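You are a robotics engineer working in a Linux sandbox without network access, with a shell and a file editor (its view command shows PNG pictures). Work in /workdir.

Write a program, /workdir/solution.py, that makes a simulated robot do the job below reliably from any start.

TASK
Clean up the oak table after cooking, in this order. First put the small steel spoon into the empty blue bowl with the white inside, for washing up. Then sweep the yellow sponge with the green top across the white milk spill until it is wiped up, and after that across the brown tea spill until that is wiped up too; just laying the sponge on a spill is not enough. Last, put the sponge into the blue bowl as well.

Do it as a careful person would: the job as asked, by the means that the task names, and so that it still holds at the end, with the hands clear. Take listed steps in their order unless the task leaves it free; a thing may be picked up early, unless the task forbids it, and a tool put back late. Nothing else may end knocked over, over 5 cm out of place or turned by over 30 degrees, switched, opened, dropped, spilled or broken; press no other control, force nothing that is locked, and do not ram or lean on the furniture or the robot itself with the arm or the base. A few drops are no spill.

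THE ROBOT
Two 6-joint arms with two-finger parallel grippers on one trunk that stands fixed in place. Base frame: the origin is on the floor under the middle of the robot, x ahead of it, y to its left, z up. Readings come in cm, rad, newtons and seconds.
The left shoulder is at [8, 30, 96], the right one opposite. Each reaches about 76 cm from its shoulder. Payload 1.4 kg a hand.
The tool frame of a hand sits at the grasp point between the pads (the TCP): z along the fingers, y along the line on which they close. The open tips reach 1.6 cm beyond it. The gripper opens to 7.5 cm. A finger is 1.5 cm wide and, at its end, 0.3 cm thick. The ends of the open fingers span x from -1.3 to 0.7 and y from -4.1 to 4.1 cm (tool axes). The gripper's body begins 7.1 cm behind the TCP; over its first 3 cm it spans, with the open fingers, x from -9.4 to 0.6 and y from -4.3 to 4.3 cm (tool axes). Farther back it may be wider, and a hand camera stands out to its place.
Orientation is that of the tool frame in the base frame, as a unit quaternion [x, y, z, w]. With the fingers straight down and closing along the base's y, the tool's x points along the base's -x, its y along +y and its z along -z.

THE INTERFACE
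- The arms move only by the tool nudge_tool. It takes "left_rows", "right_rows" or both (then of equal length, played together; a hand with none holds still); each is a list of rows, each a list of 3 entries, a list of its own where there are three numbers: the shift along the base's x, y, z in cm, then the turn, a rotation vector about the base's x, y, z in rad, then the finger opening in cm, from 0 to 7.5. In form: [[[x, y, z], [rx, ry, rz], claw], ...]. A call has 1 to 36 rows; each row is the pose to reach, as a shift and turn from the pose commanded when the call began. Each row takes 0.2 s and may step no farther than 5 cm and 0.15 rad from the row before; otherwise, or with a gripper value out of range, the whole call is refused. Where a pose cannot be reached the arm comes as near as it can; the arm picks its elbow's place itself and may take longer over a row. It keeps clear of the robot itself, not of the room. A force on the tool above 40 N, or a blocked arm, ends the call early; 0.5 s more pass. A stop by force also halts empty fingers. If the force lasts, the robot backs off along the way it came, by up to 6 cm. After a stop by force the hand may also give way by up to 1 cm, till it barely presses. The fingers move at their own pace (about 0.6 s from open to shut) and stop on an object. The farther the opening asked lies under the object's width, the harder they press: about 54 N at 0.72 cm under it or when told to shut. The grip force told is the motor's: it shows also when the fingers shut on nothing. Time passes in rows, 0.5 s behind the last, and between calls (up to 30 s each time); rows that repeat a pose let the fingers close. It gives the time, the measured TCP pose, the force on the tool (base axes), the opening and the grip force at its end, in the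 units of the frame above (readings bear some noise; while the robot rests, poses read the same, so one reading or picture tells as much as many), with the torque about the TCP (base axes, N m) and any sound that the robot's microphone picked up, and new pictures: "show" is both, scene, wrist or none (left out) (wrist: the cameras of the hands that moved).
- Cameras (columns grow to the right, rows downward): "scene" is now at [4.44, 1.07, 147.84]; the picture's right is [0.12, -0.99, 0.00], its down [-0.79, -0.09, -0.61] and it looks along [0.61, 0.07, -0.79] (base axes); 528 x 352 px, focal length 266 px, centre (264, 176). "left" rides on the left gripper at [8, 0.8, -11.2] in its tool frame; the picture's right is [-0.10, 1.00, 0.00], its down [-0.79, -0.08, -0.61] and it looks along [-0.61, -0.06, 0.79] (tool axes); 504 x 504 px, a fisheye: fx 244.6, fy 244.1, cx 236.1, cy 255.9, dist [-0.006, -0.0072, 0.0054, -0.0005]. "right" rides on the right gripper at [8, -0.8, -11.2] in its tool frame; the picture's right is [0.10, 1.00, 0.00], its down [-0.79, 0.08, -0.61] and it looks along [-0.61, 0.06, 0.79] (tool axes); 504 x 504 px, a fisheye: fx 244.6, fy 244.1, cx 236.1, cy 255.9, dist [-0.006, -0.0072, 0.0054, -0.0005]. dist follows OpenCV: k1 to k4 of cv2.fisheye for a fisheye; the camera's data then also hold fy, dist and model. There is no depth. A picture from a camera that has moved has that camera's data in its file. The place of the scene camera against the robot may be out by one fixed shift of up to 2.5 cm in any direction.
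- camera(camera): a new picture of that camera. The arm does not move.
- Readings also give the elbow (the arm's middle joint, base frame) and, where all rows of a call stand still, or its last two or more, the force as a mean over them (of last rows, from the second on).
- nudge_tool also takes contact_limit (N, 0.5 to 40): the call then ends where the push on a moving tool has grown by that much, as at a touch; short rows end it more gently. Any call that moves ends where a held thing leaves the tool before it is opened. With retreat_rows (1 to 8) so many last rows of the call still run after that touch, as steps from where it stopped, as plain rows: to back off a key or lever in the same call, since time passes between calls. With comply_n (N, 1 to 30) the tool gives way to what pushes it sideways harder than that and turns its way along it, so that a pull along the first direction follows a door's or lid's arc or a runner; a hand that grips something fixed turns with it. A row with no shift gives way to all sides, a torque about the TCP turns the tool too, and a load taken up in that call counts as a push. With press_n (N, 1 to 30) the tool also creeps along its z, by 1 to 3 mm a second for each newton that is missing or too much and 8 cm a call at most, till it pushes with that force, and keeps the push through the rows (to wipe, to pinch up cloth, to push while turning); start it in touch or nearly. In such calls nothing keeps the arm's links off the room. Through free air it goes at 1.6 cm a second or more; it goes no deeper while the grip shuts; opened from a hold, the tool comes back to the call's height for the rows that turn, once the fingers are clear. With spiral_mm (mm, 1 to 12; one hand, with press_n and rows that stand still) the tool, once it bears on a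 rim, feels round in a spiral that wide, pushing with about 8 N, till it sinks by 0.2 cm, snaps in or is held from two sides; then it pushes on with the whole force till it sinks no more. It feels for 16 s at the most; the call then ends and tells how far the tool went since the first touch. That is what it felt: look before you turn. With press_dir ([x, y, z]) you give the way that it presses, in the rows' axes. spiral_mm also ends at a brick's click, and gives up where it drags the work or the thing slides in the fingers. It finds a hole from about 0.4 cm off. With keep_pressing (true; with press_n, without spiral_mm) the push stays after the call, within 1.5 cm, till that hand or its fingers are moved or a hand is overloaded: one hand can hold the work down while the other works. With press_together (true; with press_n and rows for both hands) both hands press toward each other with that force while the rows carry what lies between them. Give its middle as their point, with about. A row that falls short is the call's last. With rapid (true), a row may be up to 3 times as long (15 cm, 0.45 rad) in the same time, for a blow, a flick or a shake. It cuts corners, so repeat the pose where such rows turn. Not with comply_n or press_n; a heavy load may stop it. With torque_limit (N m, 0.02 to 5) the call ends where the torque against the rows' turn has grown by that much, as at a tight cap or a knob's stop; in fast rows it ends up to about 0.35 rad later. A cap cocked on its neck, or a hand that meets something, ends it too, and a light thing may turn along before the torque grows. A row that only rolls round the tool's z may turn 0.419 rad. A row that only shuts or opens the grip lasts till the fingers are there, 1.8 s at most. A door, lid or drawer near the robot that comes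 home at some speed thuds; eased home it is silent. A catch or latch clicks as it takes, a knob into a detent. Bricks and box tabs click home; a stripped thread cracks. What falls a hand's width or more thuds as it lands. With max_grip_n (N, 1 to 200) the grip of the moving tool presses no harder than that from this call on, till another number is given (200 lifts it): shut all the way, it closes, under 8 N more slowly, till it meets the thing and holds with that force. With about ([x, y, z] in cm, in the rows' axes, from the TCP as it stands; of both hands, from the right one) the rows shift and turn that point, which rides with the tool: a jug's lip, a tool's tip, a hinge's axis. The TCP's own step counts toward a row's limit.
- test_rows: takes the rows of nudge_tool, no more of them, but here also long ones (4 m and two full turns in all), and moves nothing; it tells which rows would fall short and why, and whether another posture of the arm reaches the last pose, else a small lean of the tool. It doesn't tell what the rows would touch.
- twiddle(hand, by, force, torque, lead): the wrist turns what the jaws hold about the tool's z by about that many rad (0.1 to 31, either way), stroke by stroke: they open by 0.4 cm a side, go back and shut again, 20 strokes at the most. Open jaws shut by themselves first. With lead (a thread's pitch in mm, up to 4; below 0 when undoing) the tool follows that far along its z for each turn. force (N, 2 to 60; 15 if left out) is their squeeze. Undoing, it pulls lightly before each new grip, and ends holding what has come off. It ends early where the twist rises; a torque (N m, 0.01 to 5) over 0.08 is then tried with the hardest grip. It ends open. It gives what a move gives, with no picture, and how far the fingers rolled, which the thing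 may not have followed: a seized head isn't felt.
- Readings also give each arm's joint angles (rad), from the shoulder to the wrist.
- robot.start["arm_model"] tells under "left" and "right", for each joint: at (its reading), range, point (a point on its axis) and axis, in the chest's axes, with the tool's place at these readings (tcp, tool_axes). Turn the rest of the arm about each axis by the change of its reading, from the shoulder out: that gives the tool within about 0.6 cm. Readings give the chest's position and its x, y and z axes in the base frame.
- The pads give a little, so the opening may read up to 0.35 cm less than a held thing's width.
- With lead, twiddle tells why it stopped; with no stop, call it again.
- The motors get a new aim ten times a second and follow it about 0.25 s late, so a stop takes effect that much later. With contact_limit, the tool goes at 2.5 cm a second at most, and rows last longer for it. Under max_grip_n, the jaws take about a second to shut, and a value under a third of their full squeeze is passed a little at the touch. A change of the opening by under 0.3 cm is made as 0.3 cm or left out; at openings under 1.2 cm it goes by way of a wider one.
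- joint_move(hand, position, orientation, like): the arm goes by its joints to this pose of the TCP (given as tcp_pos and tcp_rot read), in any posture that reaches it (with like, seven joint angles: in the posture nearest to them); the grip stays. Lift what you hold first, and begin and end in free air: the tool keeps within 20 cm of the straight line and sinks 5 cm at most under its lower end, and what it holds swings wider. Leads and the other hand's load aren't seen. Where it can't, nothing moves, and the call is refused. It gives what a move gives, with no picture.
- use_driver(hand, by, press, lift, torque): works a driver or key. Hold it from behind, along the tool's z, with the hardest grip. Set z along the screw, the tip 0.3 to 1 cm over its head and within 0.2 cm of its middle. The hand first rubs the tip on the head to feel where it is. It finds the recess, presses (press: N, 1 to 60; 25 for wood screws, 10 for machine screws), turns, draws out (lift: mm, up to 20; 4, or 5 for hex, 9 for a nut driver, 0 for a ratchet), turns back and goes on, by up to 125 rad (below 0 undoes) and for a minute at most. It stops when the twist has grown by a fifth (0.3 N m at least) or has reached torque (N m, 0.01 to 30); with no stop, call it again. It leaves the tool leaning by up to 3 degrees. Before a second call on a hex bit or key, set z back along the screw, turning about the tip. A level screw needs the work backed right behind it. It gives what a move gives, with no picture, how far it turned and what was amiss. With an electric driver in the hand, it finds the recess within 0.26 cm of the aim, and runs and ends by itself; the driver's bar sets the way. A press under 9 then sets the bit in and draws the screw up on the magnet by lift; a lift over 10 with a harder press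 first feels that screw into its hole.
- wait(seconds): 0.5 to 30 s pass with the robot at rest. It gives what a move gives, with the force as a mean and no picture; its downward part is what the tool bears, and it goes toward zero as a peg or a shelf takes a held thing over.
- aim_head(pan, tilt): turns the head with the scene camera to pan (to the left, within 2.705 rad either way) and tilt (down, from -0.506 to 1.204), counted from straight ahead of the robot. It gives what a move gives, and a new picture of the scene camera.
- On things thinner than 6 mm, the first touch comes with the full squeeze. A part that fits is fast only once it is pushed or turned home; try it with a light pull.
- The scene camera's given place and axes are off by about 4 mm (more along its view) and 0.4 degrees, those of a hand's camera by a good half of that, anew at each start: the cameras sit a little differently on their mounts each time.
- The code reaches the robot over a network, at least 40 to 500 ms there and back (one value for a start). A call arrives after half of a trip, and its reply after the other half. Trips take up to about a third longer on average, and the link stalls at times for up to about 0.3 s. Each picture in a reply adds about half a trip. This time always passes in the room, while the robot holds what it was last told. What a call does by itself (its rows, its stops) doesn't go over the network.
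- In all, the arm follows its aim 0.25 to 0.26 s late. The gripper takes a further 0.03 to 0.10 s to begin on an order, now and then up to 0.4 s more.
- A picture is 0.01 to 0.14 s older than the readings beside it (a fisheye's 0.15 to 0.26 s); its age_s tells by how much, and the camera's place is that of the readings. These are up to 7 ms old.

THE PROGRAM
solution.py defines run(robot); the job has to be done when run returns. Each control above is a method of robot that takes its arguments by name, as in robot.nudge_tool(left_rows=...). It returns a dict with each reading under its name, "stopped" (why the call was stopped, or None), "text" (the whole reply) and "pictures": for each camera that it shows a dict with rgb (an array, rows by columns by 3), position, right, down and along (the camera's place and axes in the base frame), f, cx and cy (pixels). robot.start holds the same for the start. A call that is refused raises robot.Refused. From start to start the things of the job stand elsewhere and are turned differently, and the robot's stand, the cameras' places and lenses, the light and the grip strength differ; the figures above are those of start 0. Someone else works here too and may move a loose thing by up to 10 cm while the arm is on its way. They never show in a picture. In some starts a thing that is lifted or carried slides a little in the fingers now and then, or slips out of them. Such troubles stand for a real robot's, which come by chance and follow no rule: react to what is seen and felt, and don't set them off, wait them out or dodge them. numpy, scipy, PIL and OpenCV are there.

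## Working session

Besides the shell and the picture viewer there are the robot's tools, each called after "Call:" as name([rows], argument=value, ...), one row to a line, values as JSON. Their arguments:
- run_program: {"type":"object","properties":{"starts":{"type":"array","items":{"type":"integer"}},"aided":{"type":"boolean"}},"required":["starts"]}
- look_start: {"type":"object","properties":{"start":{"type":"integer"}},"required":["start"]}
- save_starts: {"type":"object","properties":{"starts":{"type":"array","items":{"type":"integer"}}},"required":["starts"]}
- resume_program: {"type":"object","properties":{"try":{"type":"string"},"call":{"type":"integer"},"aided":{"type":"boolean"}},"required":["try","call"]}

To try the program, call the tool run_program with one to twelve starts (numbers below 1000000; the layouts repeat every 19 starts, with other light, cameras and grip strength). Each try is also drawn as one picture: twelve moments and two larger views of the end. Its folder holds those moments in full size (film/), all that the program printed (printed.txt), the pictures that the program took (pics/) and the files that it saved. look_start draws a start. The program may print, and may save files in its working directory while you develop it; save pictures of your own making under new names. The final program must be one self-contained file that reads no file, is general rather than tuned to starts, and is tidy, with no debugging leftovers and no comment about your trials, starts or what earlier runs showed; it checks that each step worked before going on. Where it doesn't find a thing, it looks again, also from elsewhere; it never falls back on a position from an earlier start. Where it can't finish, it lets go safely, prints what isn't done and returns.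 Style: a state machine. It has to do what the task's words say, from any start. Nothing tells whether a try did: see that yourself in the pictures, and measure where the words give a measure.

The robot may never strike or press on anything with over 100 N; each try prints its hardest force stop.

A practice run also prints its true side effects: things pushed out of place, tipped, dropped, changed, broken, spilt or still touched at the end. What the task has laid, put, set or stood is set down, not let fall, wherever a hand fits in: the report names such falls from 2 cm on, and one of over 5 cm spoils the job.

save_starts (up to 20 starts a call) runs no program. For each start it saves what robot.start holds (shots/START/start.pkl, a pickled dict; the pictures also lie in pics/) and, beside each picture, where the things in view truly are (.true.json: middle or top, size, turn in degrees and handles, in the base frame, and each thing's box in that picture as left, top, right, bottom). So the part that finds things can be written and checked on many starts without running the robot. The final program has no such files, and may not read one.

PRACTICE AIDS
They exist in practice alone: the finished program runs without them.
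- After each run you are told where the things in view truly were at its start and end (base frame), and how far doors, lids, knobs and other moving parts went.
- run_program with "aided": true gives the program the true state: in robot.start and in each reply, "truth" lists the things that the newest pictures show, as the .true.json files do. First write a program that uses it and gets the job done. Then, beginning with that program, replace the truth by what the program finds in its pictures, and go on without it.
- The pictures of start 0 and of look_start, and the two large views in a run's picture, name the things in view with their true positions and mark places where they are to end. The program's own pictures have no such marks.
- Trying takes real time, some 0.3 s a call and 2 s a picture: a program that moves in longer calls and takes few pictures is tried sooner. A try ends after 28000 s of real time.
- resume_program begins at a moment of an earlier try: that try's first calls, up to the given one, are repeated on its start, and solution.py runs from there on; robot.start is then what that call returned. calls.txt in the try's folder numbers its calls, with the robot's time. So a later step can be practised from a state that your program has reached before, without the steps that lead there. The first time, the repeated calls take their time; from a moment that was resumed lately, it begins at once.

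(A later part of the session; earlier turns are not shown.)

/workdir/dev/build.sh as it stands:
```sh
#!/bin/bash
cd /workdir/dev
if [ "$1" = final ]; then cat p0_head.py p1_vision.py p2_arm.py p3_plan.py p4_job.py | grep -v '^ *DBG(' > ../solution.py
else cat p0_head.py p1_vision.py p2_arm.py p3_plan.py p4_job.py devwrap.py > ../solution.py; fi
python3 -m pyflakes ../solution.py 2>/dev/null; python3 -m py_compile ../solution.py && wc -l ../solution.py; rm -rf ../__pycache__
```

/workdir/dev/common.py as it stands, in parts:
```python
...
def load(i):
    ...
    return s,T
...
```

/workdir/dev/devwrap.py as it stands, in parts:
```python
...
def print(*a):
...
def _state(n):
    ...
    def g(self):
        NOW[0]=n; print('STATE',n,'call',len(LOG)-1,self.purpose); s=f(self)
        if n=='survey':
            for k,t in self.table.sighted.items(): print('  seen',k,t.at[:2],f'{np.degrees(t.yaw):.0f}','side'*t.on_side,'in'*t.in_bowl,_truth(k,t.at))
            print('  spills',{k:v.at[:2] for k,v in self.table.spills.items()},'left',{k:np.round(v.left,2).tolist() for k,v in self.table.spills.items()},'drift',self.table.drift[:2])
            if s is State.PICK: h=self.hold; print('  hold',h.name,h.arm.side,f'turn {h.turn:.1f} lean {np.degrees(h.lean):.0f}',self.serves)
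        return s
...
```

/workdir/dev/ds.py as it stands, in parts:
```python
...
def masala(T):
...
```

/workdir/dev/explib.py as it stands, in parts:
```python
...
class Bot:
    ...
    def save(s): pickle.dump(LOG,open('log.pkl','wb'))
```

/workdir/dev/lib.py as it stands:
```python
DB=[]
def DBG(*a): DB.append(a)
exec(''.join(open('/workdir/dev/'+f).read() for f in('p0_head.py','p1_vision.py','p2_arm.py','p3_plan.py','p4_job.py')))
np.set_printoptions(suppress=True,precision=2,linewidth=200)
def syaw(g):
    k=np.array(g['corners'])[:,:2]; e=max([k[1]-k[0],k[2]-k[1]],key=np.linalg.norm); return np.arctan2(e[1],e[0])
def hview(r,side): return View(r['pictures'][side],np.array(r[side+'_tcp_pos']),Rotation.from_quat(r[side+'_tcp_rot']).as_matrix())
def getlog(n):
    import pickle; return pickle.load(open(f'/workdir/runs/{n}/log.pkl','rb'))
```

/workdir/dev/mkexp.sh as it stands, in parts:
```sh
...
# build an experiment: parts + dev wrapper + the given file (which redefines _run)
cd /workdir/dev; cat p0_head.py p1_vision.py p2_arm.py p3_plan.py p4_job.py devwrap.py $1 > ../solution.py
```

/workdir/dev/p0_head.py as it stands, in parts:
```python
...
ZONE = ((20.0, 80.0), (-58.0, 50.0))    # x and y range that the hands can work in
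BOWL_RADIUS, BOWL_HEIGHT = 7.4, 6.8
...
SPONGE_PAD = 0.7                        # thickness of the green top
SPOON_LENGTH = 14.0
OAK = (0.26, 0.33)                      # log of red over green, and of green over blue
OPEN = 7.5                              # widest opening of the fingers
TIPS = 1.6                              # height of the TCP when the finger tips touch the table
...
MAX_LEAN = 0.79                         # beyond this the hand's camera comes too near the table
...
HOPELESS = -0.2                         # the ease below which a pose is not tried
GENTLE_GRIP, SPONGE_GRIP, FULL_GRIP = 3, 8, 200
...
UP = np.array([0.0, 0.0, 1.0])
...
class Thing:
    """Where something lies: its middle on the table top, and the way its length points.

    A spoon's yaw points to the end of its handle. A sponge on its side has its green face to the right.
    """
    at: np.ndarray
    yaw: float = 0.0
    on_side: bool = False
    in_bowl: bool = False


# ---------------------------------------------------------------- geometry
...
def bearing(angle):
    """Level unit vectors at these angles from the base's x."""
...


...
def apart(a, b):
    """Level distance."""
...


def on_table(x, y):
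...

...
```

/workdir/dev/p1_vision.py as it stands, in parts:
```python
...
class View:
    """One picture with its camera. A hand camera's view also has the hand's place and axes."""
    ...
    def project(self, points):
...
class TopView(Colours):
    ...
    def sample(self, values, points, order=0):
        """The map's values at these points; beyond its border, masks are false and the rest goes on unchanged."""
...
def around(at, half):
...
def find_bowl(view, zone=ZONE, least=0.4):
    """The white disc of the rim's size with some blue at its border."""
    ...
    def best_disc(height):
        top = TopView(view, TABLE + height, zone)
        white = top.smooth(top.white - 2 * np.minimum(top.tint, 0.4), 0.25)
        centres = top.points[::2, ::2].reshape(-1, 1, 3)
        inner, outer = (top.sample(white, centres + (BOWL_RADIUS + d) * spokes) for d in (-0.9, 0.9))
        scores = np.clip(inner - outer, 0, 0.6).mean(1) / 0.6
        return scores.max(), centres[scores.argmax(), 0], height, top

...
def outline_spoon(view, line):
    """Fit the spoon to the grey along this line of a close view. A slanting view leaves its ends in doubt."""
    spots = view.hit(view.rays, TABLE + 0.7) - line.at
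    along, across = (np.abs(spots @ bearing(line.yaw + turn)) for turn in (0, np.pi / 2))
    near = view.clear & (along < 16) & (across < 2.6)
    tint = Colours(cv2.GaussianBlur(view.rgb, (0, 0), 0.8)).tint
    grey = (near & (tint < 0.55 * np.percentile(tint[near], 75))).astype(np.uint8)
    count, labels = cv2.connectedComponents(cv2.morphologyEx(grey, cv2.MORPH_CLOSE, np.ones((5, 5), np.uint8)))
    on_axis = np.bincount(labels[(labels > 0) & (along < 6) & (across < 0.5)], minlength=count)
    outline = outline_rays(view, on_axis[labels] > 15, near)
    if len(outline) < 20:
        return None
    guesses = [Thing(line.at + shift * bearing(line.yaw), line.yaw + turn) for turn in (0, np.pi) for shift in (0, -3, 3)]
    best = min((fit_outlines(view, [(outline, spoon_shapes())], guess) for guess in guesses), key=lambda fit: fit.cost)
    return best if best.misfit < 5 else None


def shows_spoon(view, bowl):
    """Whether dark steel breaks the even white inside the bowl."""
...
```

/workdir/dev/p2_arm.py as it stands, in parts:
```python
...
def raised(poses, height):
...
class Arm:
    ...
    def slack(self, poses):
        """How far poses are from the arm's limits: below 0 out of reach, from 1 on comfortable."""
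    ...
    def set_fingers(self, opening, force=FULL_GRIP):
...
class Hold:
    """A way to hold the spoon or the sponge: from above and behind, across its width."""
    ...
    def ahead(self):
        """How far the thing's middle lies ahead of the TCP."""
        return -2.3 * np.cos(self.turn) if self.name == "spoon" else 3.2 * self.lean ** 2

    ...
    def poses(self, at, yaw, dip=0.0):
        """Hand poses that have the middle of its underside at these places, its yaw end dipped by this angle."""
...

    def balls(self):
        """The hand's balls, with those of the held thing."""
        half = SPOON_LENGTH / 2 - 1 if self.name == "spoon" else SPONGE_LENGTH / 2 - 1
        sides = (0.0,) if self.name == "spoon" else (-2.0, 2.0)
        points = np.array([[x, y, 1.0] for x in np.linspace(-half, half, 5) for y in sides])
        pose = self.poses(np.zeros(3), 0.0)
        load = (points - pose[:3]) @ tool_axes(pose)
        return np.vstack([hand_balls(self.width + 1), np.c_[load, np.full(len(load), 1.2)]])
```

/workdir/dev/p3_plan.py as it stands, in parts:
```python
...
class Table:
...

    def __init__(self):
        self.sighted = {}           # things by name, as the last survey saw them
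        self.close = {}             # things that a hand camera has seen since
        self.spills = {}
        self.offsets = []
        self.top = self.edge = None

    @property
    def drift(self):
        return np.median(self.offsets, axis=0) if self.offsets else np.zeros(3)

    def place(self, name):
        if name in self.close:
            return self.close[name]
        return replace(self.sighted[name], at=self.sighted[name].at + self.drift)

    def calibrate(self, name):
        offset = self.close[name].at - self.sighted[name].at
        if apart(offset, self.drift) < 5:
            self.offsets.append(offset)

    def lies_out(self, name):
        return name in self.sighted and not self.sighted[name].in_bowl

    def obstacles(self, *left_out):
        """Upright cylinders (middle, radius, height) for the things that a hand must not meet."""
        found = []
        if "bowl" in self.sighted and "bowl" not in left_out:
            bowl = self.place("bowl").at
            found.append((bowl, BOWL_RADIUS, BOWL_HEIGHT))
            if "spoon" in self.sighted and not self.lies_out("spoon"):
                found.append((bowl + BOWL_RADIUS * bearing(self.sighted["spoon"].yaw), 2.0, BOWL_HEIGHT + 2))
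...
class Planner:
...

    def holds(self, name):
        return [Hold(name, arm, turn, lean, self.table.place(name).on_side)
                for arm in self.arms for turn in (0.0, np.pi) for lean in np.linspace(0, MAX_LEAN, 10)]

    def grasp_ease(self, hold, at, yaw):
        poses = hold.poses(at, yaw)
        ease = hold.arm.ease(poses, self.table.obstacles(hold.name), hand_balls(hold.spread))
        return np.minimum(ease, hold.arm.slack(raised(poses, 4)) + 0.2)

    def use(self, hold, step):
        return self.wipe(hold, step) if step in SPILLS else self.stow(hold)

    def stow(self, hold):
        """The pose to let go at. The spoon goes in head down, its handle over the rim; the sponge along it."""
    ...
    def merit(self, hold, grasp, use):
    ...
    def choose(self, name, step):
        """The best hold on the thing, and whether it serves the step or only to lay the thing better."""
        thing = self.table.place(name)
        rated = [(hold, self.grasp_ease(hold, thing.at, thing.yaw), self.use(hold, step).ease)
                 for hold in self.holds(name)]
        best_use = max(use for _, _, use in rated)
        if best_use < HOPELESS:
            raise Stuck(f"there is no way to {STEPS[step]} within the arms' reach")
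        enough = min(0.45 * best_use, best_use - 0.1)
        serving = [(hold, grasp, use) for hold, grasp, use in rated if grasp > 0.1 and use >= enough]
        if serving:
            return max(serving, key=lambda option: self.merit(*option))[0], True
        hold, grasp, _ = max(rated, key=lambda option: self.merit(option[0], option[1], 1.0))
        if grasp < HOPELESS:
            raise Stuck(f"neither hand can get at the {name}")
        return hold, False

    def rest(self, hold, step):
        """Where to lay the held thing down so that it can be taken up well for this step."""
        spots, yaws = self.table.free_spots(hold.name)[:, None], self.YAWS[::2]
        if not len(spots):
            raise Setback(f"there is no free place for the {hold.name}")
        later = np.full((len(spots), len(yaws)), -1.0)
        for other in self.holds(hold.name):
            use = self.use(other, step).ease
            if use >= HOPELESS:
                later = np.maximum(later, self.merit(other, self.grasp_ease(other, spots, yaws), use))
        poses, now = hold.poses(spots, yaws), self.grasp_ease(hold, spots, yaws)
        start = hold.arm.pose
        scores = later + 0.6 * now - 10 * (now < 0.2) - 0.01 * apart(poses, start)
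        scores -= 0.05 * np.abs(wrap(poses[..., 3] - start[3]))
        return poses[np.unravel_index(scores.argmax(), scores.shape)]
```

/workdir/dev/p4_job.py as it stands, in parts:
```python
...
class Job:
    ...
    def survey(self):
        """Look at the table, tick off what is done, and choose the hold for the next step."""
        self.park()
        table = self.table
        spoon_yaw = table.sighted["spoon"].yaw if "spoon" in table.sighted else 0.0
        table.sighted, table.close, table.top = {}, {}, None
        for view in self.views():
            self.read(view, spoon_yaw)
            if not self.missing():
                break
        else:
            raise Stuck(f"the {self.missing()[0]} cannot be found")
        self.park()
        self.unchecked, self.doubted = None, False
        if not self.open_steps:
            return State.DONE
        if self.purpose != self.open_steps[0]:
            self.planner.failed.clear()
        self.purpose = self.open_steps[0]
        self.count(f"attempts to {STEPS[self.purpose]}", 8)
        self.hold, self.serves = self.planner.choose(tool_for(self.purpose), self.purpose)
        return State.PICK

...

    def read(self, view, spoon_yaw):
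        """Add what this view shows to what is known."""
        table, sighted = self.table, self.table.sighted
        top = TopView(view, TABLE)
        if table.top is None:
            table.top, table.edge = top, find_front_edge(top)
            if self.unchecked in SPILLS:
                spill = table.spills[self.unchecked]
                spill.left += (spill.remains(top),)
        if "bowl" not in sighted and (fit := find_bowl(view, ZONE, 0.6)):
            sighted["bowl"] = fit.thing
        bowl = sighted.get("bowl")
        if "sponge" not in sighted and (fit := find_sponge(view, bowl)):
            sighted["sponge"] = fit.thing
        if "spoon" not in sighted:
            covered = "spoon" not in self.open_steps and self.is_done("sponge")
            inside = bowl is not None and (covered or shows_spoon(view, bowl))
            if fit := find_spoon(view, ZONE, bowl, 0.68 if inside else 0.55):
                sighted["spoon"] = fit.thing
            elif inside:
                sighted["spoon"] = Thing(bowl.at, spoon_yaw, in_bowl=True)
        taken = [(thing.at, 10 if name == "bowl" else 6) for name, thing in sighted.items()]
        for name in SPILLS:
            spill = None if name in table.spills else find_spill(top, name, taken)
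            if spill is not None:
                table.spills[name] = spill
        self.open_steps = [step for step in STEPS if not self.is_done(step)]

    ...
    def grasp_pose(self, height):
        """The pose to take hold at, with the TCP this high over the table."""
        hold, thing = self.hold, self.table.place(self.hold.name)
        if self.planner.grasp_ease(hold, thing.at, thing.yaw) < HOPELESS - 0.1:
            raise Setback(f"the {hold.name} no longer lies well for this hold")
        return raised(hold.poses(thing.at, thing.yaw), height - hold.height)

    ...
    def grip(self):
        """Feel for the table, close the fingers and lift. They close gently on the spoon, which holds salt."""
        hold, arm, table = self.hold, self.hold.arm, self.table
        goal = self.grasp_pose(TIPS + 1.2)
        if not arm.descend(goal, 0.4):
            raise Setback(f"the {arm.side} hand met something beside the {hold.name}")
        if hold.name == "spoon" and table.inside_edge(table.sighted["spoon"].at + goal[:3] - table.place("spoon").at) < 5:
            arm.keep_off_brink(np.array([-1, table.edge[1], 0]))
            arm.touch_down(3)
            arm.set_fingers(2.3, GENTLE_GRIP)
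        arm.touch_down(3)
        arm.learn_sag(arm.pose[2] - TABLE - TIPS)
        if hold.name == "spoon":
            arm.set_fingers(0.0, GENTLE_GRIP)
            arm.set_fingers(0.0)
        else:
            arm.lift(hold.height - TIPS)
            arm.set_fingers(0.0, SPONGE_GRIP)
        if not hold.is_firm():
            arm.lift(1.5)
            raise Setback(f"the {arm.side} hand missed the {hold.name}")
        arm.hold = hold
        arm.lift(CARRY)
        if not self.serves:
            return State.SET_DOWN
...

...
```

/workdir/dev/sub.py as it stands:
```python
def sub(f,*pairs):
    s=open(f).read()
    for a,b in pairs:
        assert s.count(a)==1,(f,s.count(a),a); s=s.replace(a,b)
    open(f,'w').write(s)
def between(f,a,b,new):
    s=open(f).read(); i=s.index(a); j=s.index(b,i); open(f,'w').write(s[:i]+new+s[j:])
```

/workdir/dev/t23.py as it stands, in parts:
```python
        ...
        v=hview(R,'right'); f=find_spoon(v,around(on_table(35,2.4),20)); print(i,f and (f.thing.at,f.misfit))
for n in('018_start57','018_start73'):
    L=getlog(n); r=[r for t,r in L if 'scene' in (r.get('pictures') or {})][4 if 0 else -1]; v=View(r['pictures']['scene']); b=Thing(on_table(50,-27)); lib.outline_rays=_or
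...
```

View /tmp/a.png

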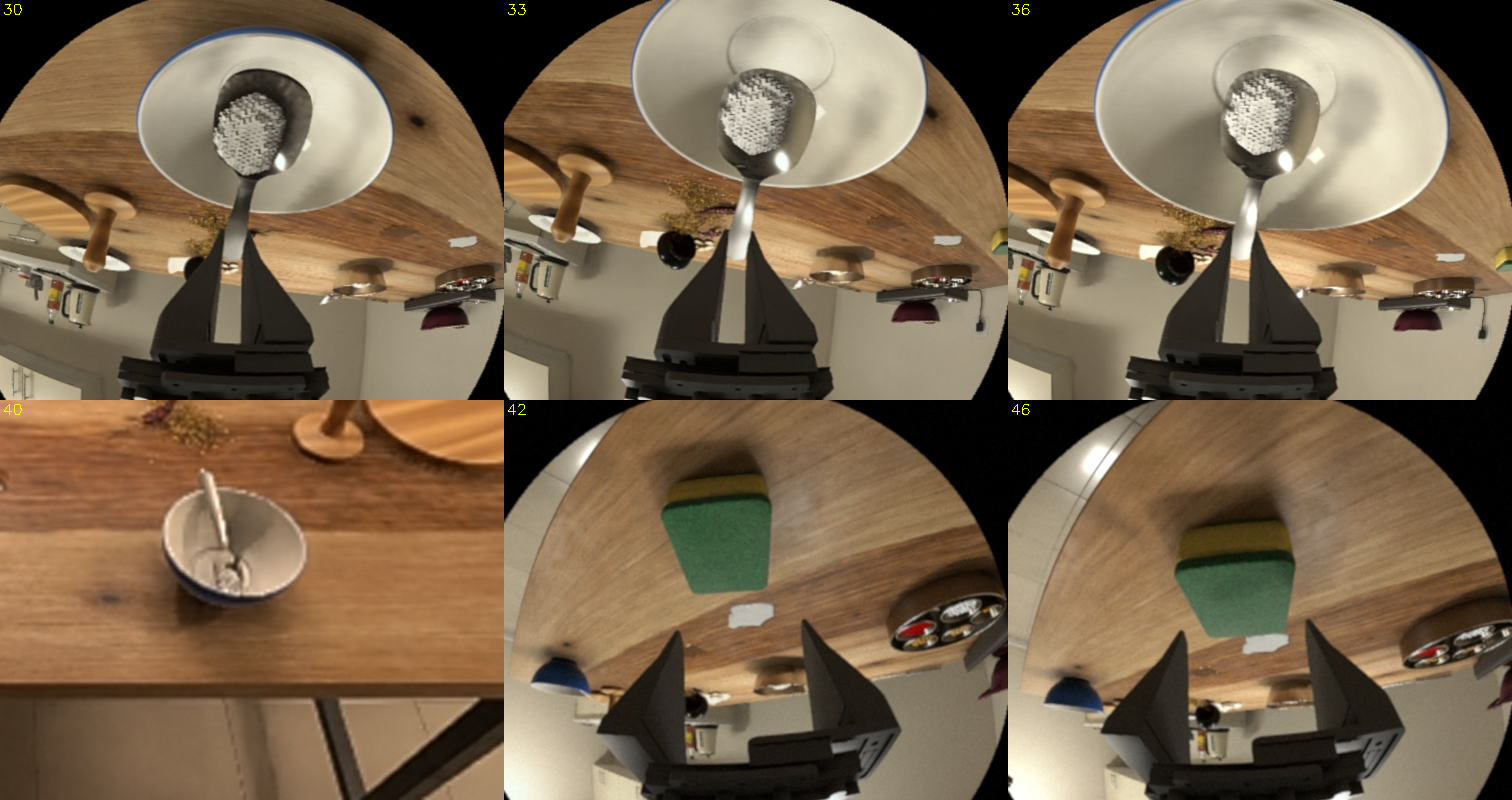

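```bash
cd /workdir/dev; python3 - <<'E'
from lib import *; from PIL import Image
L=getlog('018_start57'); ims=[]
for i,(t,r) in enumerate(L):
    p=(r.get('pictures') or {}).get('scene')
    if i>14 and p:
        v=View(p); u=v.project(on_table(47,-25)).astype(int)
        im=cv2.resize(p['rgb'][u[1]-50:u[1]+30,u[0]-40:u[0]+40],(320,320),interpolation=cv2.INTER_CUBIC); cv2.putText(im,str(i),(2,14),0,0.5,(255,255,0)); ims.append(im)
ims=ims[-8:]
Image.fromarray(np.vstack([np.hstack(ims[:4]),np.hstack(ims[4:])])).save('/tmp/a.png')
E
```

```text
(no output)
```

View /tmp/a.png

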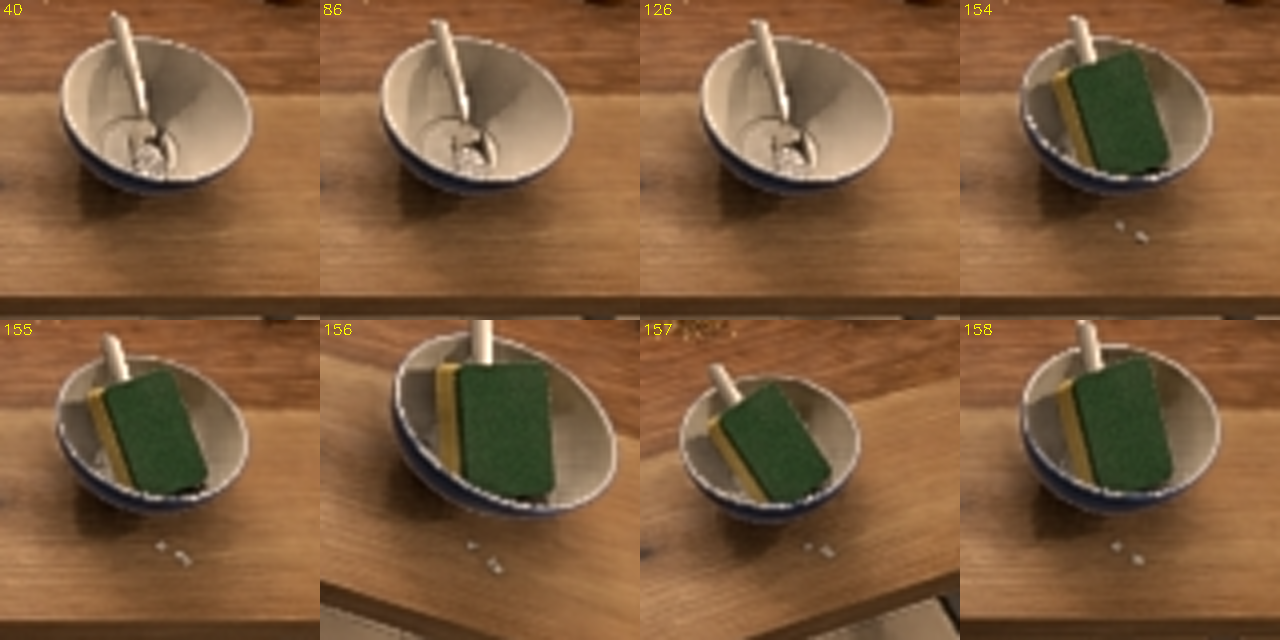

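```bash
cd /workdir/dev; python3 - <<'E'
exec(open('sub.py').read())
sub('p1_vision.py',
("""        inner, outer = (top.sample(white, centres + (BOWL_RADIUS + d) * spokes) for d in (-0.9, 0.9))
        scores = np.clip(inner - outer, 0, 0.6).mean(1) / 0.6
""","""        inner, rim, outer = (top.sample(white, centres + (BOWL_RADIUS + d) * spokes) for d in (-0.9, -0.2, 0.9))
        scores = np.clip(np.maximum(inner, rim) - outer, 0, 0.6).mean(1) / 0.6
"""),
("""    grey = (near & (tint < 0.55 * np.percentile(tint[near], 75))).astype(np.uint8)
""","""    oak = np.percentile(tint[near], 75)
    wood = cv2.erode((near & (tint > 0.7 * oak)).astype(np.uint8), np.ones((3, 3), np.uint8)) > 0
    if wood.sum() < 100:
        return None
    brinks = ConvexHull(spots[wood][:, :2], qhull_options="QJ").equations
    near[near] = (spots[near][:, :2] @ brinks[:, :2].T + brinks[:, 2]).max(1) < 0
    grey = (near & (tint < 0.55 * oak)).astype(np.uint8)
"""))
sub('p4_job.py',
("""        spoon_yaw = table.sighted["spoon"].yaw if "spoon" in table.sighted else 0.0
        table.sighted, table.close, table.top = {}, {}, None
""","""        earlier, table.sighted, table.close, table.top = table.sighted, {}, {}, None
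"""),
("self.read(view, spoon_yaw)","self.read(view, earlier)"),
("""    def read(self, view, spoon_yaw):
        \"\"\"Add what this view shows to what is known.\"\"\"""","""    def read(self, view, earlier):
        \"\"\"Add what this view shows to what is known. A filled bowl shows less well, but is known by its place.\"\"\""""),
("""        if "bowl" not in sighted and (fit := find_bowl(view, ZONE, 0.6)):
            sighted["bowl"] = fit.thing
        bowl = sighted.get("bowl")
""","""        if "bowl" not in sighted:
            fit = find_bowl(view, ZONE, 0.65) or "bowl" in earlier and find_bowl(view, around(earlier["bowl"].at, 11))
            if not fit:
                return
            sighted["bowl"] = fit.thing
        bowl = sighted["bowl"]
"""),
("""inside = bowl is not None and (covered or shows_spoon(view, bowl))""","""inside = covered or shows_spoon(view, bowl)"""),
("""Thing(bowl.at, spoon_yaw, in_bowl=True)""","""Thing(bowl.at, earlier.get("spoon", bowl).yaw, in_bowl=True)"""),
)
sub('p2_arm.py',
("""    on_side: bool = False

""","""    on_side: bool = False
    along: float = 0.0  # how far from its middle, toward its yaw, it is gripped

"""),
("""        return -2.3 * np.cos(self.turn) if self.name == "spoon" else 3.2 * self.lean ** 2""",
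 """        return -self.along * np.cos(self.turn) + (3.2 * self.lean ** 2 if self.name == "sponge" else 0)"""))
sub('p3_plan.py',
("""        return [Hold(name, arm, turn, lean, self.table.place(name).on_side)
                for arm in self.arms for turn in (0.0, np.pi) for lean in np.linspace(0, MAX_LEAN, 10)]
""","""        \"\"\"Each hand from either end at each lean; and for a thing far off, a leaning hand at its near end.\"\"\"
        usual, near = (HANDLE, NECK) if name == "spoon" else (0.0, -1.0)
        ways = [(turn, lean, usual) for turn in (0.0, np.pi) for lean in np.linspace(0, MAX_LEAN, 10)]
        ways += [(0.0, MAX_LEAN, near), (np.pi, MAX_LEAN, 5.0 if name == "spoon" else 1.0)]
        return [Hold(name, arm, turn, lean, self.table.place(name).on_side, along)
                for arm in self.arms for turn, lean, along in ways]
"""))
sub('p0_head.py',("SPOON_LENGTH = 14.0\n","SPOON_LENGTH = 14.0\nHANDLE, NECK = 2.3, -1.8                # places to grip the spoon, from its middle\n"))
E
python3 - <<'E'
import os; os.chdir('/workdir/dev')
from lib import *; from common import load
s,T=load(17)
class R: start=s
j=Job(R); t=j.table
t.sighted={'bowl':Thing(on_table(49.2,-25.5)),'spoon':Thing(on_table(71.2,-9.1),np.radians(-3)),'sponge':Thing(on_table(40.8,3.7),0)}
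for lean in (0.79,0.85,0.9):
  for al in (2.3,0,-1.8,-4.7):
    h=Hold('spoon',j.arms[1],0.,lean,False,al); print(lean,al,j.planner.grasp_ease(h,t.sighted['spoon'].at,t.sighted['spoon'].yaw).round(2),j.arms[1].slack(h.poses(t.sighted['spoon'].at,t.sighted['spoon'].yaw)).round(2))
import glob,re
for d in sorted(glob.glob('/workdir/runs/01[68]*')):
    m=[(int(a[2]),float(a[0].split()[-1]),a[1]) for a in re.findall(r'-> \[(.*?)\] h\S+( )l(\d+)',open(d+'/dev.txt').read()) if float(a[0].split()[-1])<88]
    print(d[-11:],max(m)[:2],end='; ')
E
```

```text
0.79 2.3 -1.84 -1.78
0.79 0 -1.26 -1.19
0.79 -1.8 -0.81 -0.74
0.79 -4.7 -0.1 -0.01
0.85 2.3 -1.47 -1.42
0.85 0 -0.89 -0.83
0.85 -1.8 -0.44 -0.38
0.85 -4.7 0.27 0.34
0.9 2.3 -1.17 -1.13
0.9 0 -0.59 -0.55
0.9 -1.8 -0.14 -0.09
0.9 -4.7 0.57 0.63
016_start43 (48, 85.69); 016_start44 (54, 86.36); 016_start47 (42, 87.58); 016_start51 (54, 86.29); 016_start52 (49, 87.52); 016_start53 (54, 87.83); 018_start57 (52, 87.7); 018_start58 (49, 87.8); 018_start59 (53, 86.81); 018_start60 (56, 87.49); 018_start61 (53, 85.68); 018_start62 (53, 85.52); 018_start63 (53, 85.78); 018_start64 (42, 86.14); 018_start72 (44, 87.18); 018_start73 (54, 86.74); Traceback (most recent call last):
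  File "<stdin>", line 13, in <module>
ValueError: max() iterable argument is empty
```

```bash
cd /workdir/dev; python3 - <<'E'
exec(open('sub.py').read())
between('p3_plan.py','    def holds(self, name):','    def grasp_ease',
'''    def holds(self, name):
        """Each hand from either end, at each lean."""
        along = HANDLE if name == "spoon" else 0.0
        return [Hold(name, arm, turn, lean, self.table.place(name).on_side, along)
                for arm in self.arms for turn in (0.0, np.pi) for lean in np.linspace(0, MAX_LEAN, 10)]

    def far_holds(self, name):
        """Holds at the near end of a thing that lies far off; they are good only to fetch it."""
        ends = SPOON_ENDS if name == "spoon" else (-1.0, 1.0)
        return [Hold(name, arm, turn, MAX_LEAN + 0.06, self.table.place(name).on_side, along)
                for arm in self.arms for turn, along in zip((0.0, np.pi), ends)]

''')
sub('p0_head.py',("HANDLE, NECK = 2.3, -1.8                # places to grip the spoon, from its middle\n","HANDLE, SPOON_ENDS = 2.3, (-4.6, 5.0)   # places to grip the spoon, from its middle\n"))
E
cat > mc.py <<'E'
from lib import *; from common import load,IDS; from ds import masala
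rng=np.random.default_rng(0)
for name in('spoon','sponge'):
  tot=Counter(); bad=[]
  for i in IDS:
    s,T=load(i)
    class R: start=s
    j=Job(R); t=j.table; m=masala(T) if ('round steel masala box' in T or 'wooden tikki presser' in T) else on_table(76.1,44.3)
    P=lambda n: on_table(*T[n]['centre'][:2])
    base={'bowl':Thing(P('cereal bowl')),'spoon':Thing(P('steel spice spoon'),np.radians(T['steel spice spoon']['yaw'])),'sponge':Thing(P('sponge'),syaw(T['sponge']))}
    for k in range(60):
        t.sighted=dict(base); b=base[name]
        th=Thing(b.at+rng.uniform(6,10)*bearing(rng.uniform(0,6.28)),b.yaw+rng.uniform(-.4,.4)); t.sighted[name]=th
        pts=th.at+np.linspace(-1,1,7)[:,None]*(7 if name=='spoon' else 3)*bearing(th.yaw)
        r=1 if name=='spoon' else 3
        if apart(pts,base['bowl'].at).min()<7.4+r+0.5 or pts[:,0].min()<m[0]-39+r: continue
        if apart(pts,base['sponge' if name=='spoon' else 'spoon'].at).min()<6+r: continue
        g=max(j.planner.grasp_ease(h,th.at,th.yaw) for h in j.planner.holds(name)); f=max(j.planner.grasp_ease(h,th.at,th.yaw) for h in j.planner.far_holds(name))
        tot['n']+=1; tot['weak']+=g<0.1; tot['lost']+=g<HOPELESS; tot['lost far']+=max(g,f)<HOPELESS
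        if max(g,f)<HOPELESS: bad.append((i,th.at[:2].round().tolist(),round(np.degrees(th.yaw)),round(max(g,f),1),'bowl %.0f'%apart(pts,base['bowl'].at).min()))
  print(name,tot); 
  for b in bad[:25]: print('  ',b)
E
python3 mc.py
```

```text
spoon Counter({'n': 601, 'weak': np.int64(50), 'lost': np.int64(40), 'lost far': np.int64(17)})
   (3, [56.0, -8.0], -69, np.float64(-0.5), 'bowl 21')
   (3, [52.0, -9.0], -63, np.float64(-0.4), 'bowl 20')
   (3, [57.0, -19.0], -75, np.float64(-0.8), 'bowl 12')
   (3, [58.0, -10.0], -65, np.float64(-0.9), 'bowl 20')
   (3, [58.0, -22.0], -72, np.float64(-0.4), 'bowl 11')
   (3, [56.0, -11.0], -59, np.float64(-0.7), 'bowl 20')
   (3, [61.0, -15.0], -73, np.float64(-0.9), 'bowl 18')
   (17, [64.0, -19.0], -6, np.float64(-0.5), 'bowl 11')
   (17, [66.0, -17.0], 12, np.float64(-0.8), 'bowl 12')
   (17, [65.0, -18.0], 15, np.float64(-1.1), 'bowl 10')
   (17, [60.0, -17.0], -3, np.float64(-0.5), 'bowl 9')
   (17, [71.0, -7.0], -19, np.float64(-0.9), 'bowl 26')
   (17, [64.0, -5.0], -11, np.float64(-0.2), 'bowl 23')
   (17, [70.0, -8.0], -17, np.float64(-0.4), 'bowl 24')
   (17, [61.0, -18.0], 0, np.float64(-0.4), 'bowl 9')
   (17, [65.0, -4.0], -11, np.float64(-0.3), 'bowl 25')
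   (17, [61.0, -17.0], -4, np.float64(-0.3), 'bowl 10')
sponge Counter({'n': 784, 'weak': np.int64(3), 'lost': np.int64(1), 'lost far': np.int64(1)})
   (11, [58.0, 18.0], -119, np.float64(-0.4), 'bowl 39')
```

```bash
cd /workdir/dev; python3 - <<'E'
exec(open('sub.py').read())
between('p3_plan.py','    def far_holds(self, name):','    def grasp_ease',
'''    def awkward_holds(self, name):
        """Holds that are good only to fetch a thing that lies badly: askew, or at its near end."""
        skews = (0.0, -0.3, 0.3, -0.55, 0.55) if name == "spoon" else (0.0, -0.15, 0.15)
        holds = self.holds(name)
        for hold in [hold for hold in holds if hold.lean > MAX_LEAN - 0.01]:
            end = SPOON_ENDS[hold.turn > 0] if name == "spoon" else -np.cos(hold.turn)
            holds += [replace(hold, along=end), replace(hold, along=end, lean=MAX_LEAN + 0.06)]
        return [replace(hold, skew=skew) for hold in holds for skew in skews]

''')
sub('p3_plan.py',
("""        poses = hold.poses(at, yaw)
        ease = hold.arm.ease(poses, self""","""        poses = hold.grasp(at, yaw)
        ease = hold.arm.ease(poses, self"""),
("""        hold, grasp, _ = max(rated, key=lambda option: self.merit(option[0], option[1], 1.0))
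""","""        if max(grasp for _, grasp, _ in rated) < 0.1:
            rated = [(hold, self.grasp_ease(hold, thing.at, thing.yaw), 0.0) for hold in self.awkward_holds(name)]
        hold, grasp, _ = max(rated, key=lambda option: self.merit(option[0], option[1], 0.4) - option[0].strain)
"""),
("""        poses, now = hold.poses(spots, yaws), self.grasp_ease(hold, spots, yaws)""","""        poses, now = hold.poses(spots, yaws), self.grasp_ease(replace(hold, skew=0.0), spots, yaws)"""),
)
sub('p2_arm.py',
("""it is gripped

""","""it is gripped
    skew: float = 0.0   # how far the closing fingers turn it

"""),
("""    @property
    def spread(self):
        \"\"\"The opening that takes it in and lets it go.\"\"\"
        return 4.5 if self.name == "spoon" else OPEN

    @property
    def width(self):
        \"\"\"The opening while it is held.\"\"\"
        return 1.2 if self.name == "spoon" else 2.0 if self.on_side else 4.2
""","""    @property
    def width(self):
        \"\"\"The opening while it is held.\"\"\"
        if self.name == "spoon":
            return 3.2 if self.along < 0 else 1.2
        return 2.4 if self.on_side else 4.5

    @property
    def spread(self):
        \"\"\"The opening that takes it in and lets it go.\"\"\"
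        return self.width + 3.3 if self.name == "spoon" else OPEN

    @property
    def strain(self):
        \"\"\"How much less sure it is than a straight hold at the usual place.\"\"\"
        return self.skew ** 2 + 0.3 * (self.along not in (0.0, HANDLE)) + 3 * max(0.0, self.lean - MAX_LEAN)
"""),
("""    def balls(self):""","""    def grasp(self, at, yaw):
        \"\"\"Hand poses that take hold of it where it lies.\"\"\"
        return self.poses(at, yaw) + [0, 0, 0, self.skew, 0]

    def balls(self):"""))
sub('p4_job.py',("raised(hold.poses(thing.at, thing.yaw), height","raised(hold.grasp(thing.at, thing.yaw), height"),
("arm.set_fingers(2.3, GENTLE_GRIP)","arm.set_fingers(hold.width + 1.1, GENTLE_GRIP)"),
("""            arm.set_fingers(0.0)
""","""            arm.set_fingers(0.0, FULL_GRIP if hold.along > 0 else 15)
"""))
sub('mc.py',("far_holds","awkward_holds"),("for k in range(60)","for k in range(60 if i in(3,17,11) else 10)"),
("        if max(g,f)<HOPELESS","        if g<0.1 and f>HOPELESS and name=='spoon':\n            h,_=j.planner.choose(name,'spoon'); print('    ',i,th.at[:2].round(),round(np.degrees(th.yaw)),h.arm.side,round(h.turn),round(h.lean,2),h.along,h.skew,j.planner.grasp_ease(h,th.at,th.yaw).round(1))\n        if max(g,f)<HOPELESS"))
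sub('devwrap.py',("f'turn {h.turn:.1f} lean {np.degrees(h.lean):.0f}'","f'turn {h.turn:.1f} lean {np.degrees(h.lean):.0f} along {h.along} skew {h.skew}'"))
E
python3 mc.py
```

```text
     3 [ 60. -18.] -75 right 0 0.79 2.3 0.55 0.7
     3 [ 59. -21.] -64 right 0 0.79 2.3 0.3 0.9
     3 [50. -8.] -65 right 3 0.61 2.3 -0.3 0.6
     3 [52. -7.] -70 right 3 0.79 2.3 -0.3 0.7
     3 [ 57. -21.] -74 right 0 0.79 2.3 0.3 0.7
     3 [ 55. -25.] -45 right 0 0.79 -4.6 0.0 0.8
     3 [51. -7.] -69 right 3 0.7 2.3 -0.3 0.8
     3 [54. -9.] -52 right 0 0.7 2.3 0.3 0.8
     3 [ 58. -12.] -58 right 0 0.79 2.3 0.55 1.0
     3 [ 59. -21.] -70 right 0 0.79 2.3 0.3 0.7
     3 [ 54. -24.] -48 right 0 0.79 -4.6 0.0 1.0
     3 [ 58. -21.] -73 right 0 0.79 2.3 0.3 0.6
     3 [ 56. -22.] -72 right 0 0.61 2.3 0.3 0.7
     7 [ 40. -12.] -104 right 3 0.79 5.0 0.0 0.4
     17 [ 69. -10.] 18 right 0 0.79 -4.6 -0.3 0.6
     17 [61. -4.] -8 right 0 0.79 2.3 0.3 0.4
     17 [56. -3.] -5 right 0 0.79 2.3 0.3 1.0
     17 [ 69. -12.] -8 right 0 0.79 -4.6 0.0 0.5
     17 [64. -4.] -6 right 0 0.79 -4.6 0.3 1.0
     17 [ 70. -11.] 14 right 0 0.79 -4.6 -0.3 0.6
     17 [65. -3.] 7 right 0 0.79 -4.6 0.0 0.9
     17 [70. -7.] -8 right 0 0.85 -4.6 0.3 0.5
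     17 [ 67. -17.] -5 right 0 0.79 -4.6 -0.3 1.0
     17 [ 65. -17.] 5 right 0 0.79 2.3 -0.3 0.2
     17 [67. -6.] -19 right 0 0.79 -4.6 0.3 0.4
     17 [64. -2.] -23 left 0 0.79 -4.6 -0.3 1.0
     17 [65. -3.] 10 right 0 0.79 -4.6 0.0 1.0
     17 [70. -9.] 12 right 0 0.79 -4.6 0.0 0.6
     17 [ 71. -11.] 6 right 0 0.85 -4.6 0.0 0.6
     17 [62. -2.] -15 right 0 0.79 -4.6 0.55 0.9
     17 [ 69. -17.] 0 right 0 0.79 -4.6 -0.3 0.8
     17 [ 63. -20.] -14 right 0 0.79 2.3 -0.3 0.4
     17 [ 68. -18.] 0 right 0 0.79 -4.6 -0.3 0.5
     17 [ 67. -18.] 2 right 0 0.79 -4.6 -0.55 0.5
     17 [ 66. -17.] -2 right 0 0.79 -4.6 -0.3 0.4
     17 [ 67. -17.] -17 right 0 0.79 -4.6 0.0 0.9
     17 [ 55. -15.] 10 right 0 0.44 2.3 -0.3 0.4
     17 [ 63. -18.] 10 right 0 0.79 2.3 -0.55 0.6
     17 [66. -4.] -7 right 0 0.79 -4.6 0.3 0.8
     17 [ 69. -13.] 5 right 0 0.79 -4.6 0.0 0.6
     17 [59. -2.] -5 right 0 0.79 2.3 0.3 0.6
     17 [ 70. -10.] -9 right 0 0.85 -4.6 0.3 0.7
     17 [67. -7.] 14 right 0 0.79 -4.6 0.0 1.0
     17 [70. -7.] 10 right 0 0.79 -4.6 0.0 0.4
     17 [ 59. -17.] -6 right 0 0.7 2.3 -0.3 0.6
     17 [ 68. -12.] -1 right 0 0.79 -4.6 0.0 1.0
spoon Counter({'n': 202, 'weak': np.int64(46), 'lost': np.int64(35), 'lost far': np.int64(0)})
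sponge Counter({'n': 233, 'weak': np.int64(9), 'lost': np.int64(4), 'lost far': np.int64(2)})
   (11, [61.0, 17.0], -116, np.float64(-0.6), 'bowl 39')
   (11, [60.0, 15.0], -122, np.float64(-0.3), 'bowl 36')
```

```bash
cd /workdir/dev; ./build.sh; python3 spv.py '018_*' ; cat > t24.py <<'E'
from lib import *; import glob,os
# scene-camera bowl scores over all logged scene pictures
lo=[];n=0
for d in sorted(glob.glob('/workdir/runs/01[068]_start*')):
    L=getlog(os.path.basename(d))
    S=[(i,r) for i,(t,r) in enumerate(L) if 'scene' in (r.get('pictures') or {}) and t=='survey']
    o=os.path.basename(d)
    for i,r in (S[0],S[-1]):
        T=[t for t in r['truth'] if t['name']=='cereal bowl']
        if not T: continue
        c=on_table(*T[0]['centre'][:2]); v=View(r['pictures']['scene']); DB.clear(); f=find_bowl(v,ZONE,0.1)
        o+=f' | {DB[0][1]:.2f} {(f.thing.at-c)[:2].round(1)}' if f else ' | None'
        # best false candidate: hide the bowl
        u=v.project(c+4*UP).astype(int); v.clear[max(0,u[1]-40):u[1]+40,u[0]-45:u[0]+45]=False; DB.clear(); f=find_bowl(v,ZONE,0.1); o+=f' false {DB[0][1]:.2f}' if DB else ' false -'
    print(o)
E
python3 t24.py
```

```text
1355 ../solution.py
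018_start57 c6 z8.7 l25 turn+1 off2.7 s0.73 along +0.4 across -1.6 yaw -5 pitch -3 roll -3 rise -0.0 m0.8
018_start57 c10 z4.3 l25 turn+1 off8.7 s0.63 along +0.3 across -2.0 yaw -6 pitch -2 roll -6 rise -0.3 m1.3
018_start57 c17 z9.3 l21 turn+1 off3.8 s0.76 along +0.2 across -1.2 yaw -5 pitch -2 roll -4 rise -0.0 m1.1
018_start57 c21 z4.5 l21 turn+1 off2.9 s0.73 along +0.9 across -1.1 yaw -5 pitch -4 roll -5 rise 0.0 m1.7
018_start58 c5 z9.4 l21 turn+1 off0.6 s0.80 along -0.2 across +0.4 yaw -4 pitch +0 roll -1 rise -0.3 m0.8
018_start58 c9 z4.3 l20 turn+1 off4.3 s0.81 along -0.6 across +0.0 yaw -5 pitch +0 roll -2 rise -0.2 m0.5
018_start58 c15 z9.2 l11 turn+1 off0.6 s0.77 along -0.4 across +0.3 yaw -5 pitch +1 roll +0 rise -0.2 m1.3
018_start58 c19 z4.4 l10 turn+1 off1.9 s0.79 along -0.3 across +0.4 yaw -5 pitch +1 roll +0 rise -0.1 m1.2
018_start59 c5 z8.9 l26 turn-1 off2.9 s0.90 along +0.3 across -0.3 yaw -1 pitch +0 roll -1 rise 0.3 m0.7
018_start59 c9 z4.1 l25 turn-1 off2.0 s0.87 along +0.7 across +0.0 yaw -1 pitch +1 roll -0 rise 0.6 m0.7
018_start60 c5 z9.2 l26 turn+1 off2.5 s0.87 along -0.3 across +0.1 yaw +1 pitch +1 roll +1 rise -0.6 m0.6
018_start60 c9 z4.4 l25 turn+1 off10.9 s0.43 
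018_start60 c15 z8.4 l15 turn+1 off2.5 s0.92 along -0.4 across -0.4 yaw +2 pitch +3 roll -3 rise -0.4 m0.7
018_start60 c19 z5.0 l16 turn+1 off2.0 s0.89 along -0.3 across -0.2 yaw +2 pitch +2 roll -3 rise -0.3 m0.6
018_start61 c5 z9.4 l26 turn-1 off3.9 s0.88 along +0.5 across +0.6 yaw -0 pitch +5 roll -0 rise 0.1 m0.7
018_start61 c9 z5.0 l26 turn-1 off1.6 s0.88 along +0.7 across +0.6 yaw -0 pitch +5 roll -1 rise -0.0 m0.6
018_start62 c5 z9.1 l35 turn-1 off4.2 s0.86 along +0.6 across -0.8 yaw -3 pitch -2 roll +0 rise -0.5 m0.6
018_start62 c9 z4.3 l35 turn-1 off1.7 s0.88 along +0.6 across -0.5 yaw -2 pitch -2 roll +1 rise -0.1 m0.8
018_start63 c5 z9.4 l31 turn-1 off2.7 s0.62 along -0.6 across -0.0 yaw +1 pitch +2 roll -2 rise 1.0 m0.8
018_start63 c9 z4.5 l30 turn-1 off2.9 s0.69 along -0.2 across -0.0 yaw +1 pitch +2 roll -1 rise 1.0 m0.8
018_start64 c5 z9.2 l26 turn-1 off4.0 s0.84 along +0.3 across -0.0 yaw -2 pitch +3 roll -2 rise 0.3 m0.6
018_start64 c9 z4.2 l25 turn-1 off2.0 s0.85 along +0.4 across -0.0 yaw -2 pitch +4 roll -2 rise 0.5 m0.6
018_start72 c5 z9.0 l41 turn-1 off5.0 s0.89 along +2.5 across -0.7 yaw +0 pitch +2 roll +0 rise -0.9 m0.8
018_start72 c7 z8.0 l40 turn-1 off0.6 s0.86 along +1.5 across -1.3 yaw +0 pitch +2 roll -2 rise -0.3 m0.6
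018_start72 c10 z4.4 l40 turn-1 off1.6 s0.80 along +1.7 across -0.7 yaw +0 pitch +1 roll -2 rise -0.1 m0.6
018_start73 c6 z8.8 l20 turn+1 off4.2 s0.86 along +0.1 across -0.9 yaw +2 pitch -3 roll +0 rise -0.2 m1.1
018_start73 c10 z4.7 l20 turn+1 off2.6 s0.85 along -0.4 across -0.8 yaw +2 pitch -2 roll -0 rise -0.4 m1.2
018_start74 c7 z8.5 l45 turn+1 off3.2 s0.66 along -4.9 across -0.9 yaw -2 pitch -1 roll -3 rise -1.5 m2.2
018_start74 c10 z4.8 l45 turn+1 off6.2 s0.81 along +0.5 across +0.2 yaw -0 pitch +3 roll -3 rise -0.7 m1.8
018_start75 c5 z8.3 l20 turn+1 off0.5 s0.73 along +0.1 across +1.0 yaw -1 pitch +2 roll -3 rise -0.4 m1.0
018_start75 c12 z8.8 l11 turn+1 off0.7 s0.76 along +0.2 across +1.2 yaw -2 pitch +1 roll -2 rise -0.2 m0.8
018_start75 c18 z8.4 l20 turn+1 off0.5 s0.73 along +0.1 across +1.0 yaw -1 pitch +2 roll -3 rise -0.4 m0.9
018_start75 c25 z8.8 l10 turn+1 off0.7 s0.76 along +0.3 across +1.2 yaw -2 pitch +1 roll -2 rise -0.2 m0.8
018_start75 c31 z8.0 l20 turn+1 off0.6 s0.72 along +0.2 across +1.0 yaw -1 pitch +2 roll -3 rise -0.4 m1.0
018_start75 c34 z4.5 l21 turn+1 off2.8 s0.78 along +0.0 across +0.9 yaw -1 pitch +2 roll -4 rise -0.1 m1.1
010_start40 | 1.00 [1.  1.9] false - | 0.94 [0.3 2.3] false -
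010_start41 | 1.00 [1.3 0.6] false - | 0.99 [1.  0.8] false -
010_start42 | 1.00 [-2.2  1.2] false - | 0.96 [-2.7  1.5] false -
010_start43 | 1.00 [-0.8  0.8] false - | None false -
010_start44 | 1.00 [ 0.8 -1. ] false - | 0.98 [ 0.2 -0.6] false -
010_start47 | 1.00 [-0.9  0.8] false - | 0.99 [-1.5  1.1] false -
010_start48 | 1.00 [ 0.3 -1.1] false - | 0.98 [-0.2 -0.7] false -
010_start49 | 1.00 [-0.3 -0.5] false - | 0.95 [-0.9 -0.1] false -
010_start50 | 1.00 [1.6 1.2] false - | 0.95 [1.2 1.5] false -
010_start51 | 1.00 [-0.6 -1.4] false - | 1.00 [-0.7 -1.6] false -
010_start52 | 1.00 [ 0.1 -0.2] false - | 0.99 [-0.4  0.1] false -
010_start53 | 1.00 [-1.7 -1. ] false - | 1.00 [-1.7 -1. ] false -
016_start43 | 1.00 [-0.8  0.7] false - | 0.96 [-1.2  1. ] false -
016_start44 | 1.00 [ 0.8 -1. ] false - | 0.98 [ 0.2 -0.6] false -
016_start47 | 1.00 [-1.   0.9] false - | 0.98 [-1.6  1.1] false -
016_start51 | 1.00 [-0.6 -1.4] false - | 0.99 [-1.1 -1.2] false -
016_start52 | 1.00 [ 0.1 -0.2] false - | 0.98 [-0.4  0.1] false -
016_start53 | 1.00 [-1.7 -1. ] false - | 1.00 [-1.7 -1. ] false -
018_start57 | 1.00 [0.6 2.1] false - | 0.93 [0.1 2.3] false -
018_start58 | 1.00 [-1.7  1.3] false - | 0.94 [-2.2  1.6] false -
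018_start59 | 1.00 [-1.7  0.5] false - | 0.95 [-2.3  0.9] false -
018_start60 | 1.00 [-0.2  0.9] false - | 0.91 [-0.7  1.4] false -
018_start61 | 1.00 [ 0.8 -0.5] false - | 0.96 [ 0.3 -0.2] false -
018_start62 | 1.00 [-1.2  2.1] false - | 0.92 [-1.7  2.4] false -
018_start63 | 1.00 [-0.8 -0.1] false - | 0.97 [-1.1  0.1] false -
018_start64 | 1.00 [ 0.1 -1.5] false - | 0.97 [-0.3 -1.3] false -
018_start72 | 1.00 [-1.7 -0.9] false - | 0.92 [-2.2 -0.6] false -
018_start73 | 1.00 [0.4 2. ] false - | 0.90 [0.1 2.2] false -
018_start74 | None false - | 1.00 [0.5 1.2] false -
018_start75 | 1.00 [-0.6 -1.4] false - | 0.95 [-1.1 -0.8] false -
```

Call:
resume_program(try="018_start74", call=12, aided=true)

```text
start 74: the program ran to its end; ended at 290 s after 99 calls; force stops 0; side effects: sponge was laid on the spill, not wiped over it; picture: runs/019_start74/film.png
truly, at the start (base frame, cm): steel spice spoon middle [62.1, -11.0, 85.6], turned -2.0 degrees; cereal bowl middle [49.2, -25.5, 88.4], turned -9.0 degrees; sponge middle [40.8, 3.7, 86.6]; salt cup middle [70.6, 40.2, 86.8], turned -90.0 degrees; red chilli powder cup middle [74.0, 33.3, 86.8], turned -90.0 degrees; round steel masala box middle [76.1, 39.3, 86.7], turned -90.0 degrees; turmeric cup middle [74.8, 46.1, 86.8], turned -90.0 degrees; coriander powder cup middle [80.7, 34.6, 86.8], turned -90.0 degrees; dry mango powder cup middle [80.6, 42.0, 86.8], turned -90.0 degrees
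truly, at the end (base frame, cm): steel spice spoon middle [49.3, -12.9, 85.6], turned 0.0 degrees; cereal bowl middle [49.2, -25.5, 88.4], turned -8.0 degrees; sponge middle [40.8, 3.7, 86.6]
[c9] Setback: the spoon no longer lies well for this hold.
[c21] Setback: the right hand does not see the spoon as it was.
[c32] Setback: the right hand does not see the spoon as it was.
[c43] Setback: the right hand does not see the spoon as it was.
[c75] Setback: the right hand does not see the spoon as it was.
[c85] Setback: the right hand does not see the spoon as it was.
[c95] Setback: the right hand does not see the spoon as it was.
[c99] Stopped, since there were too many attempts to put the spoon into the bowl. Not done: put the spoon into the bowl; wipe up the milk; wipe up the tea; put the sponge into the bowl.
```

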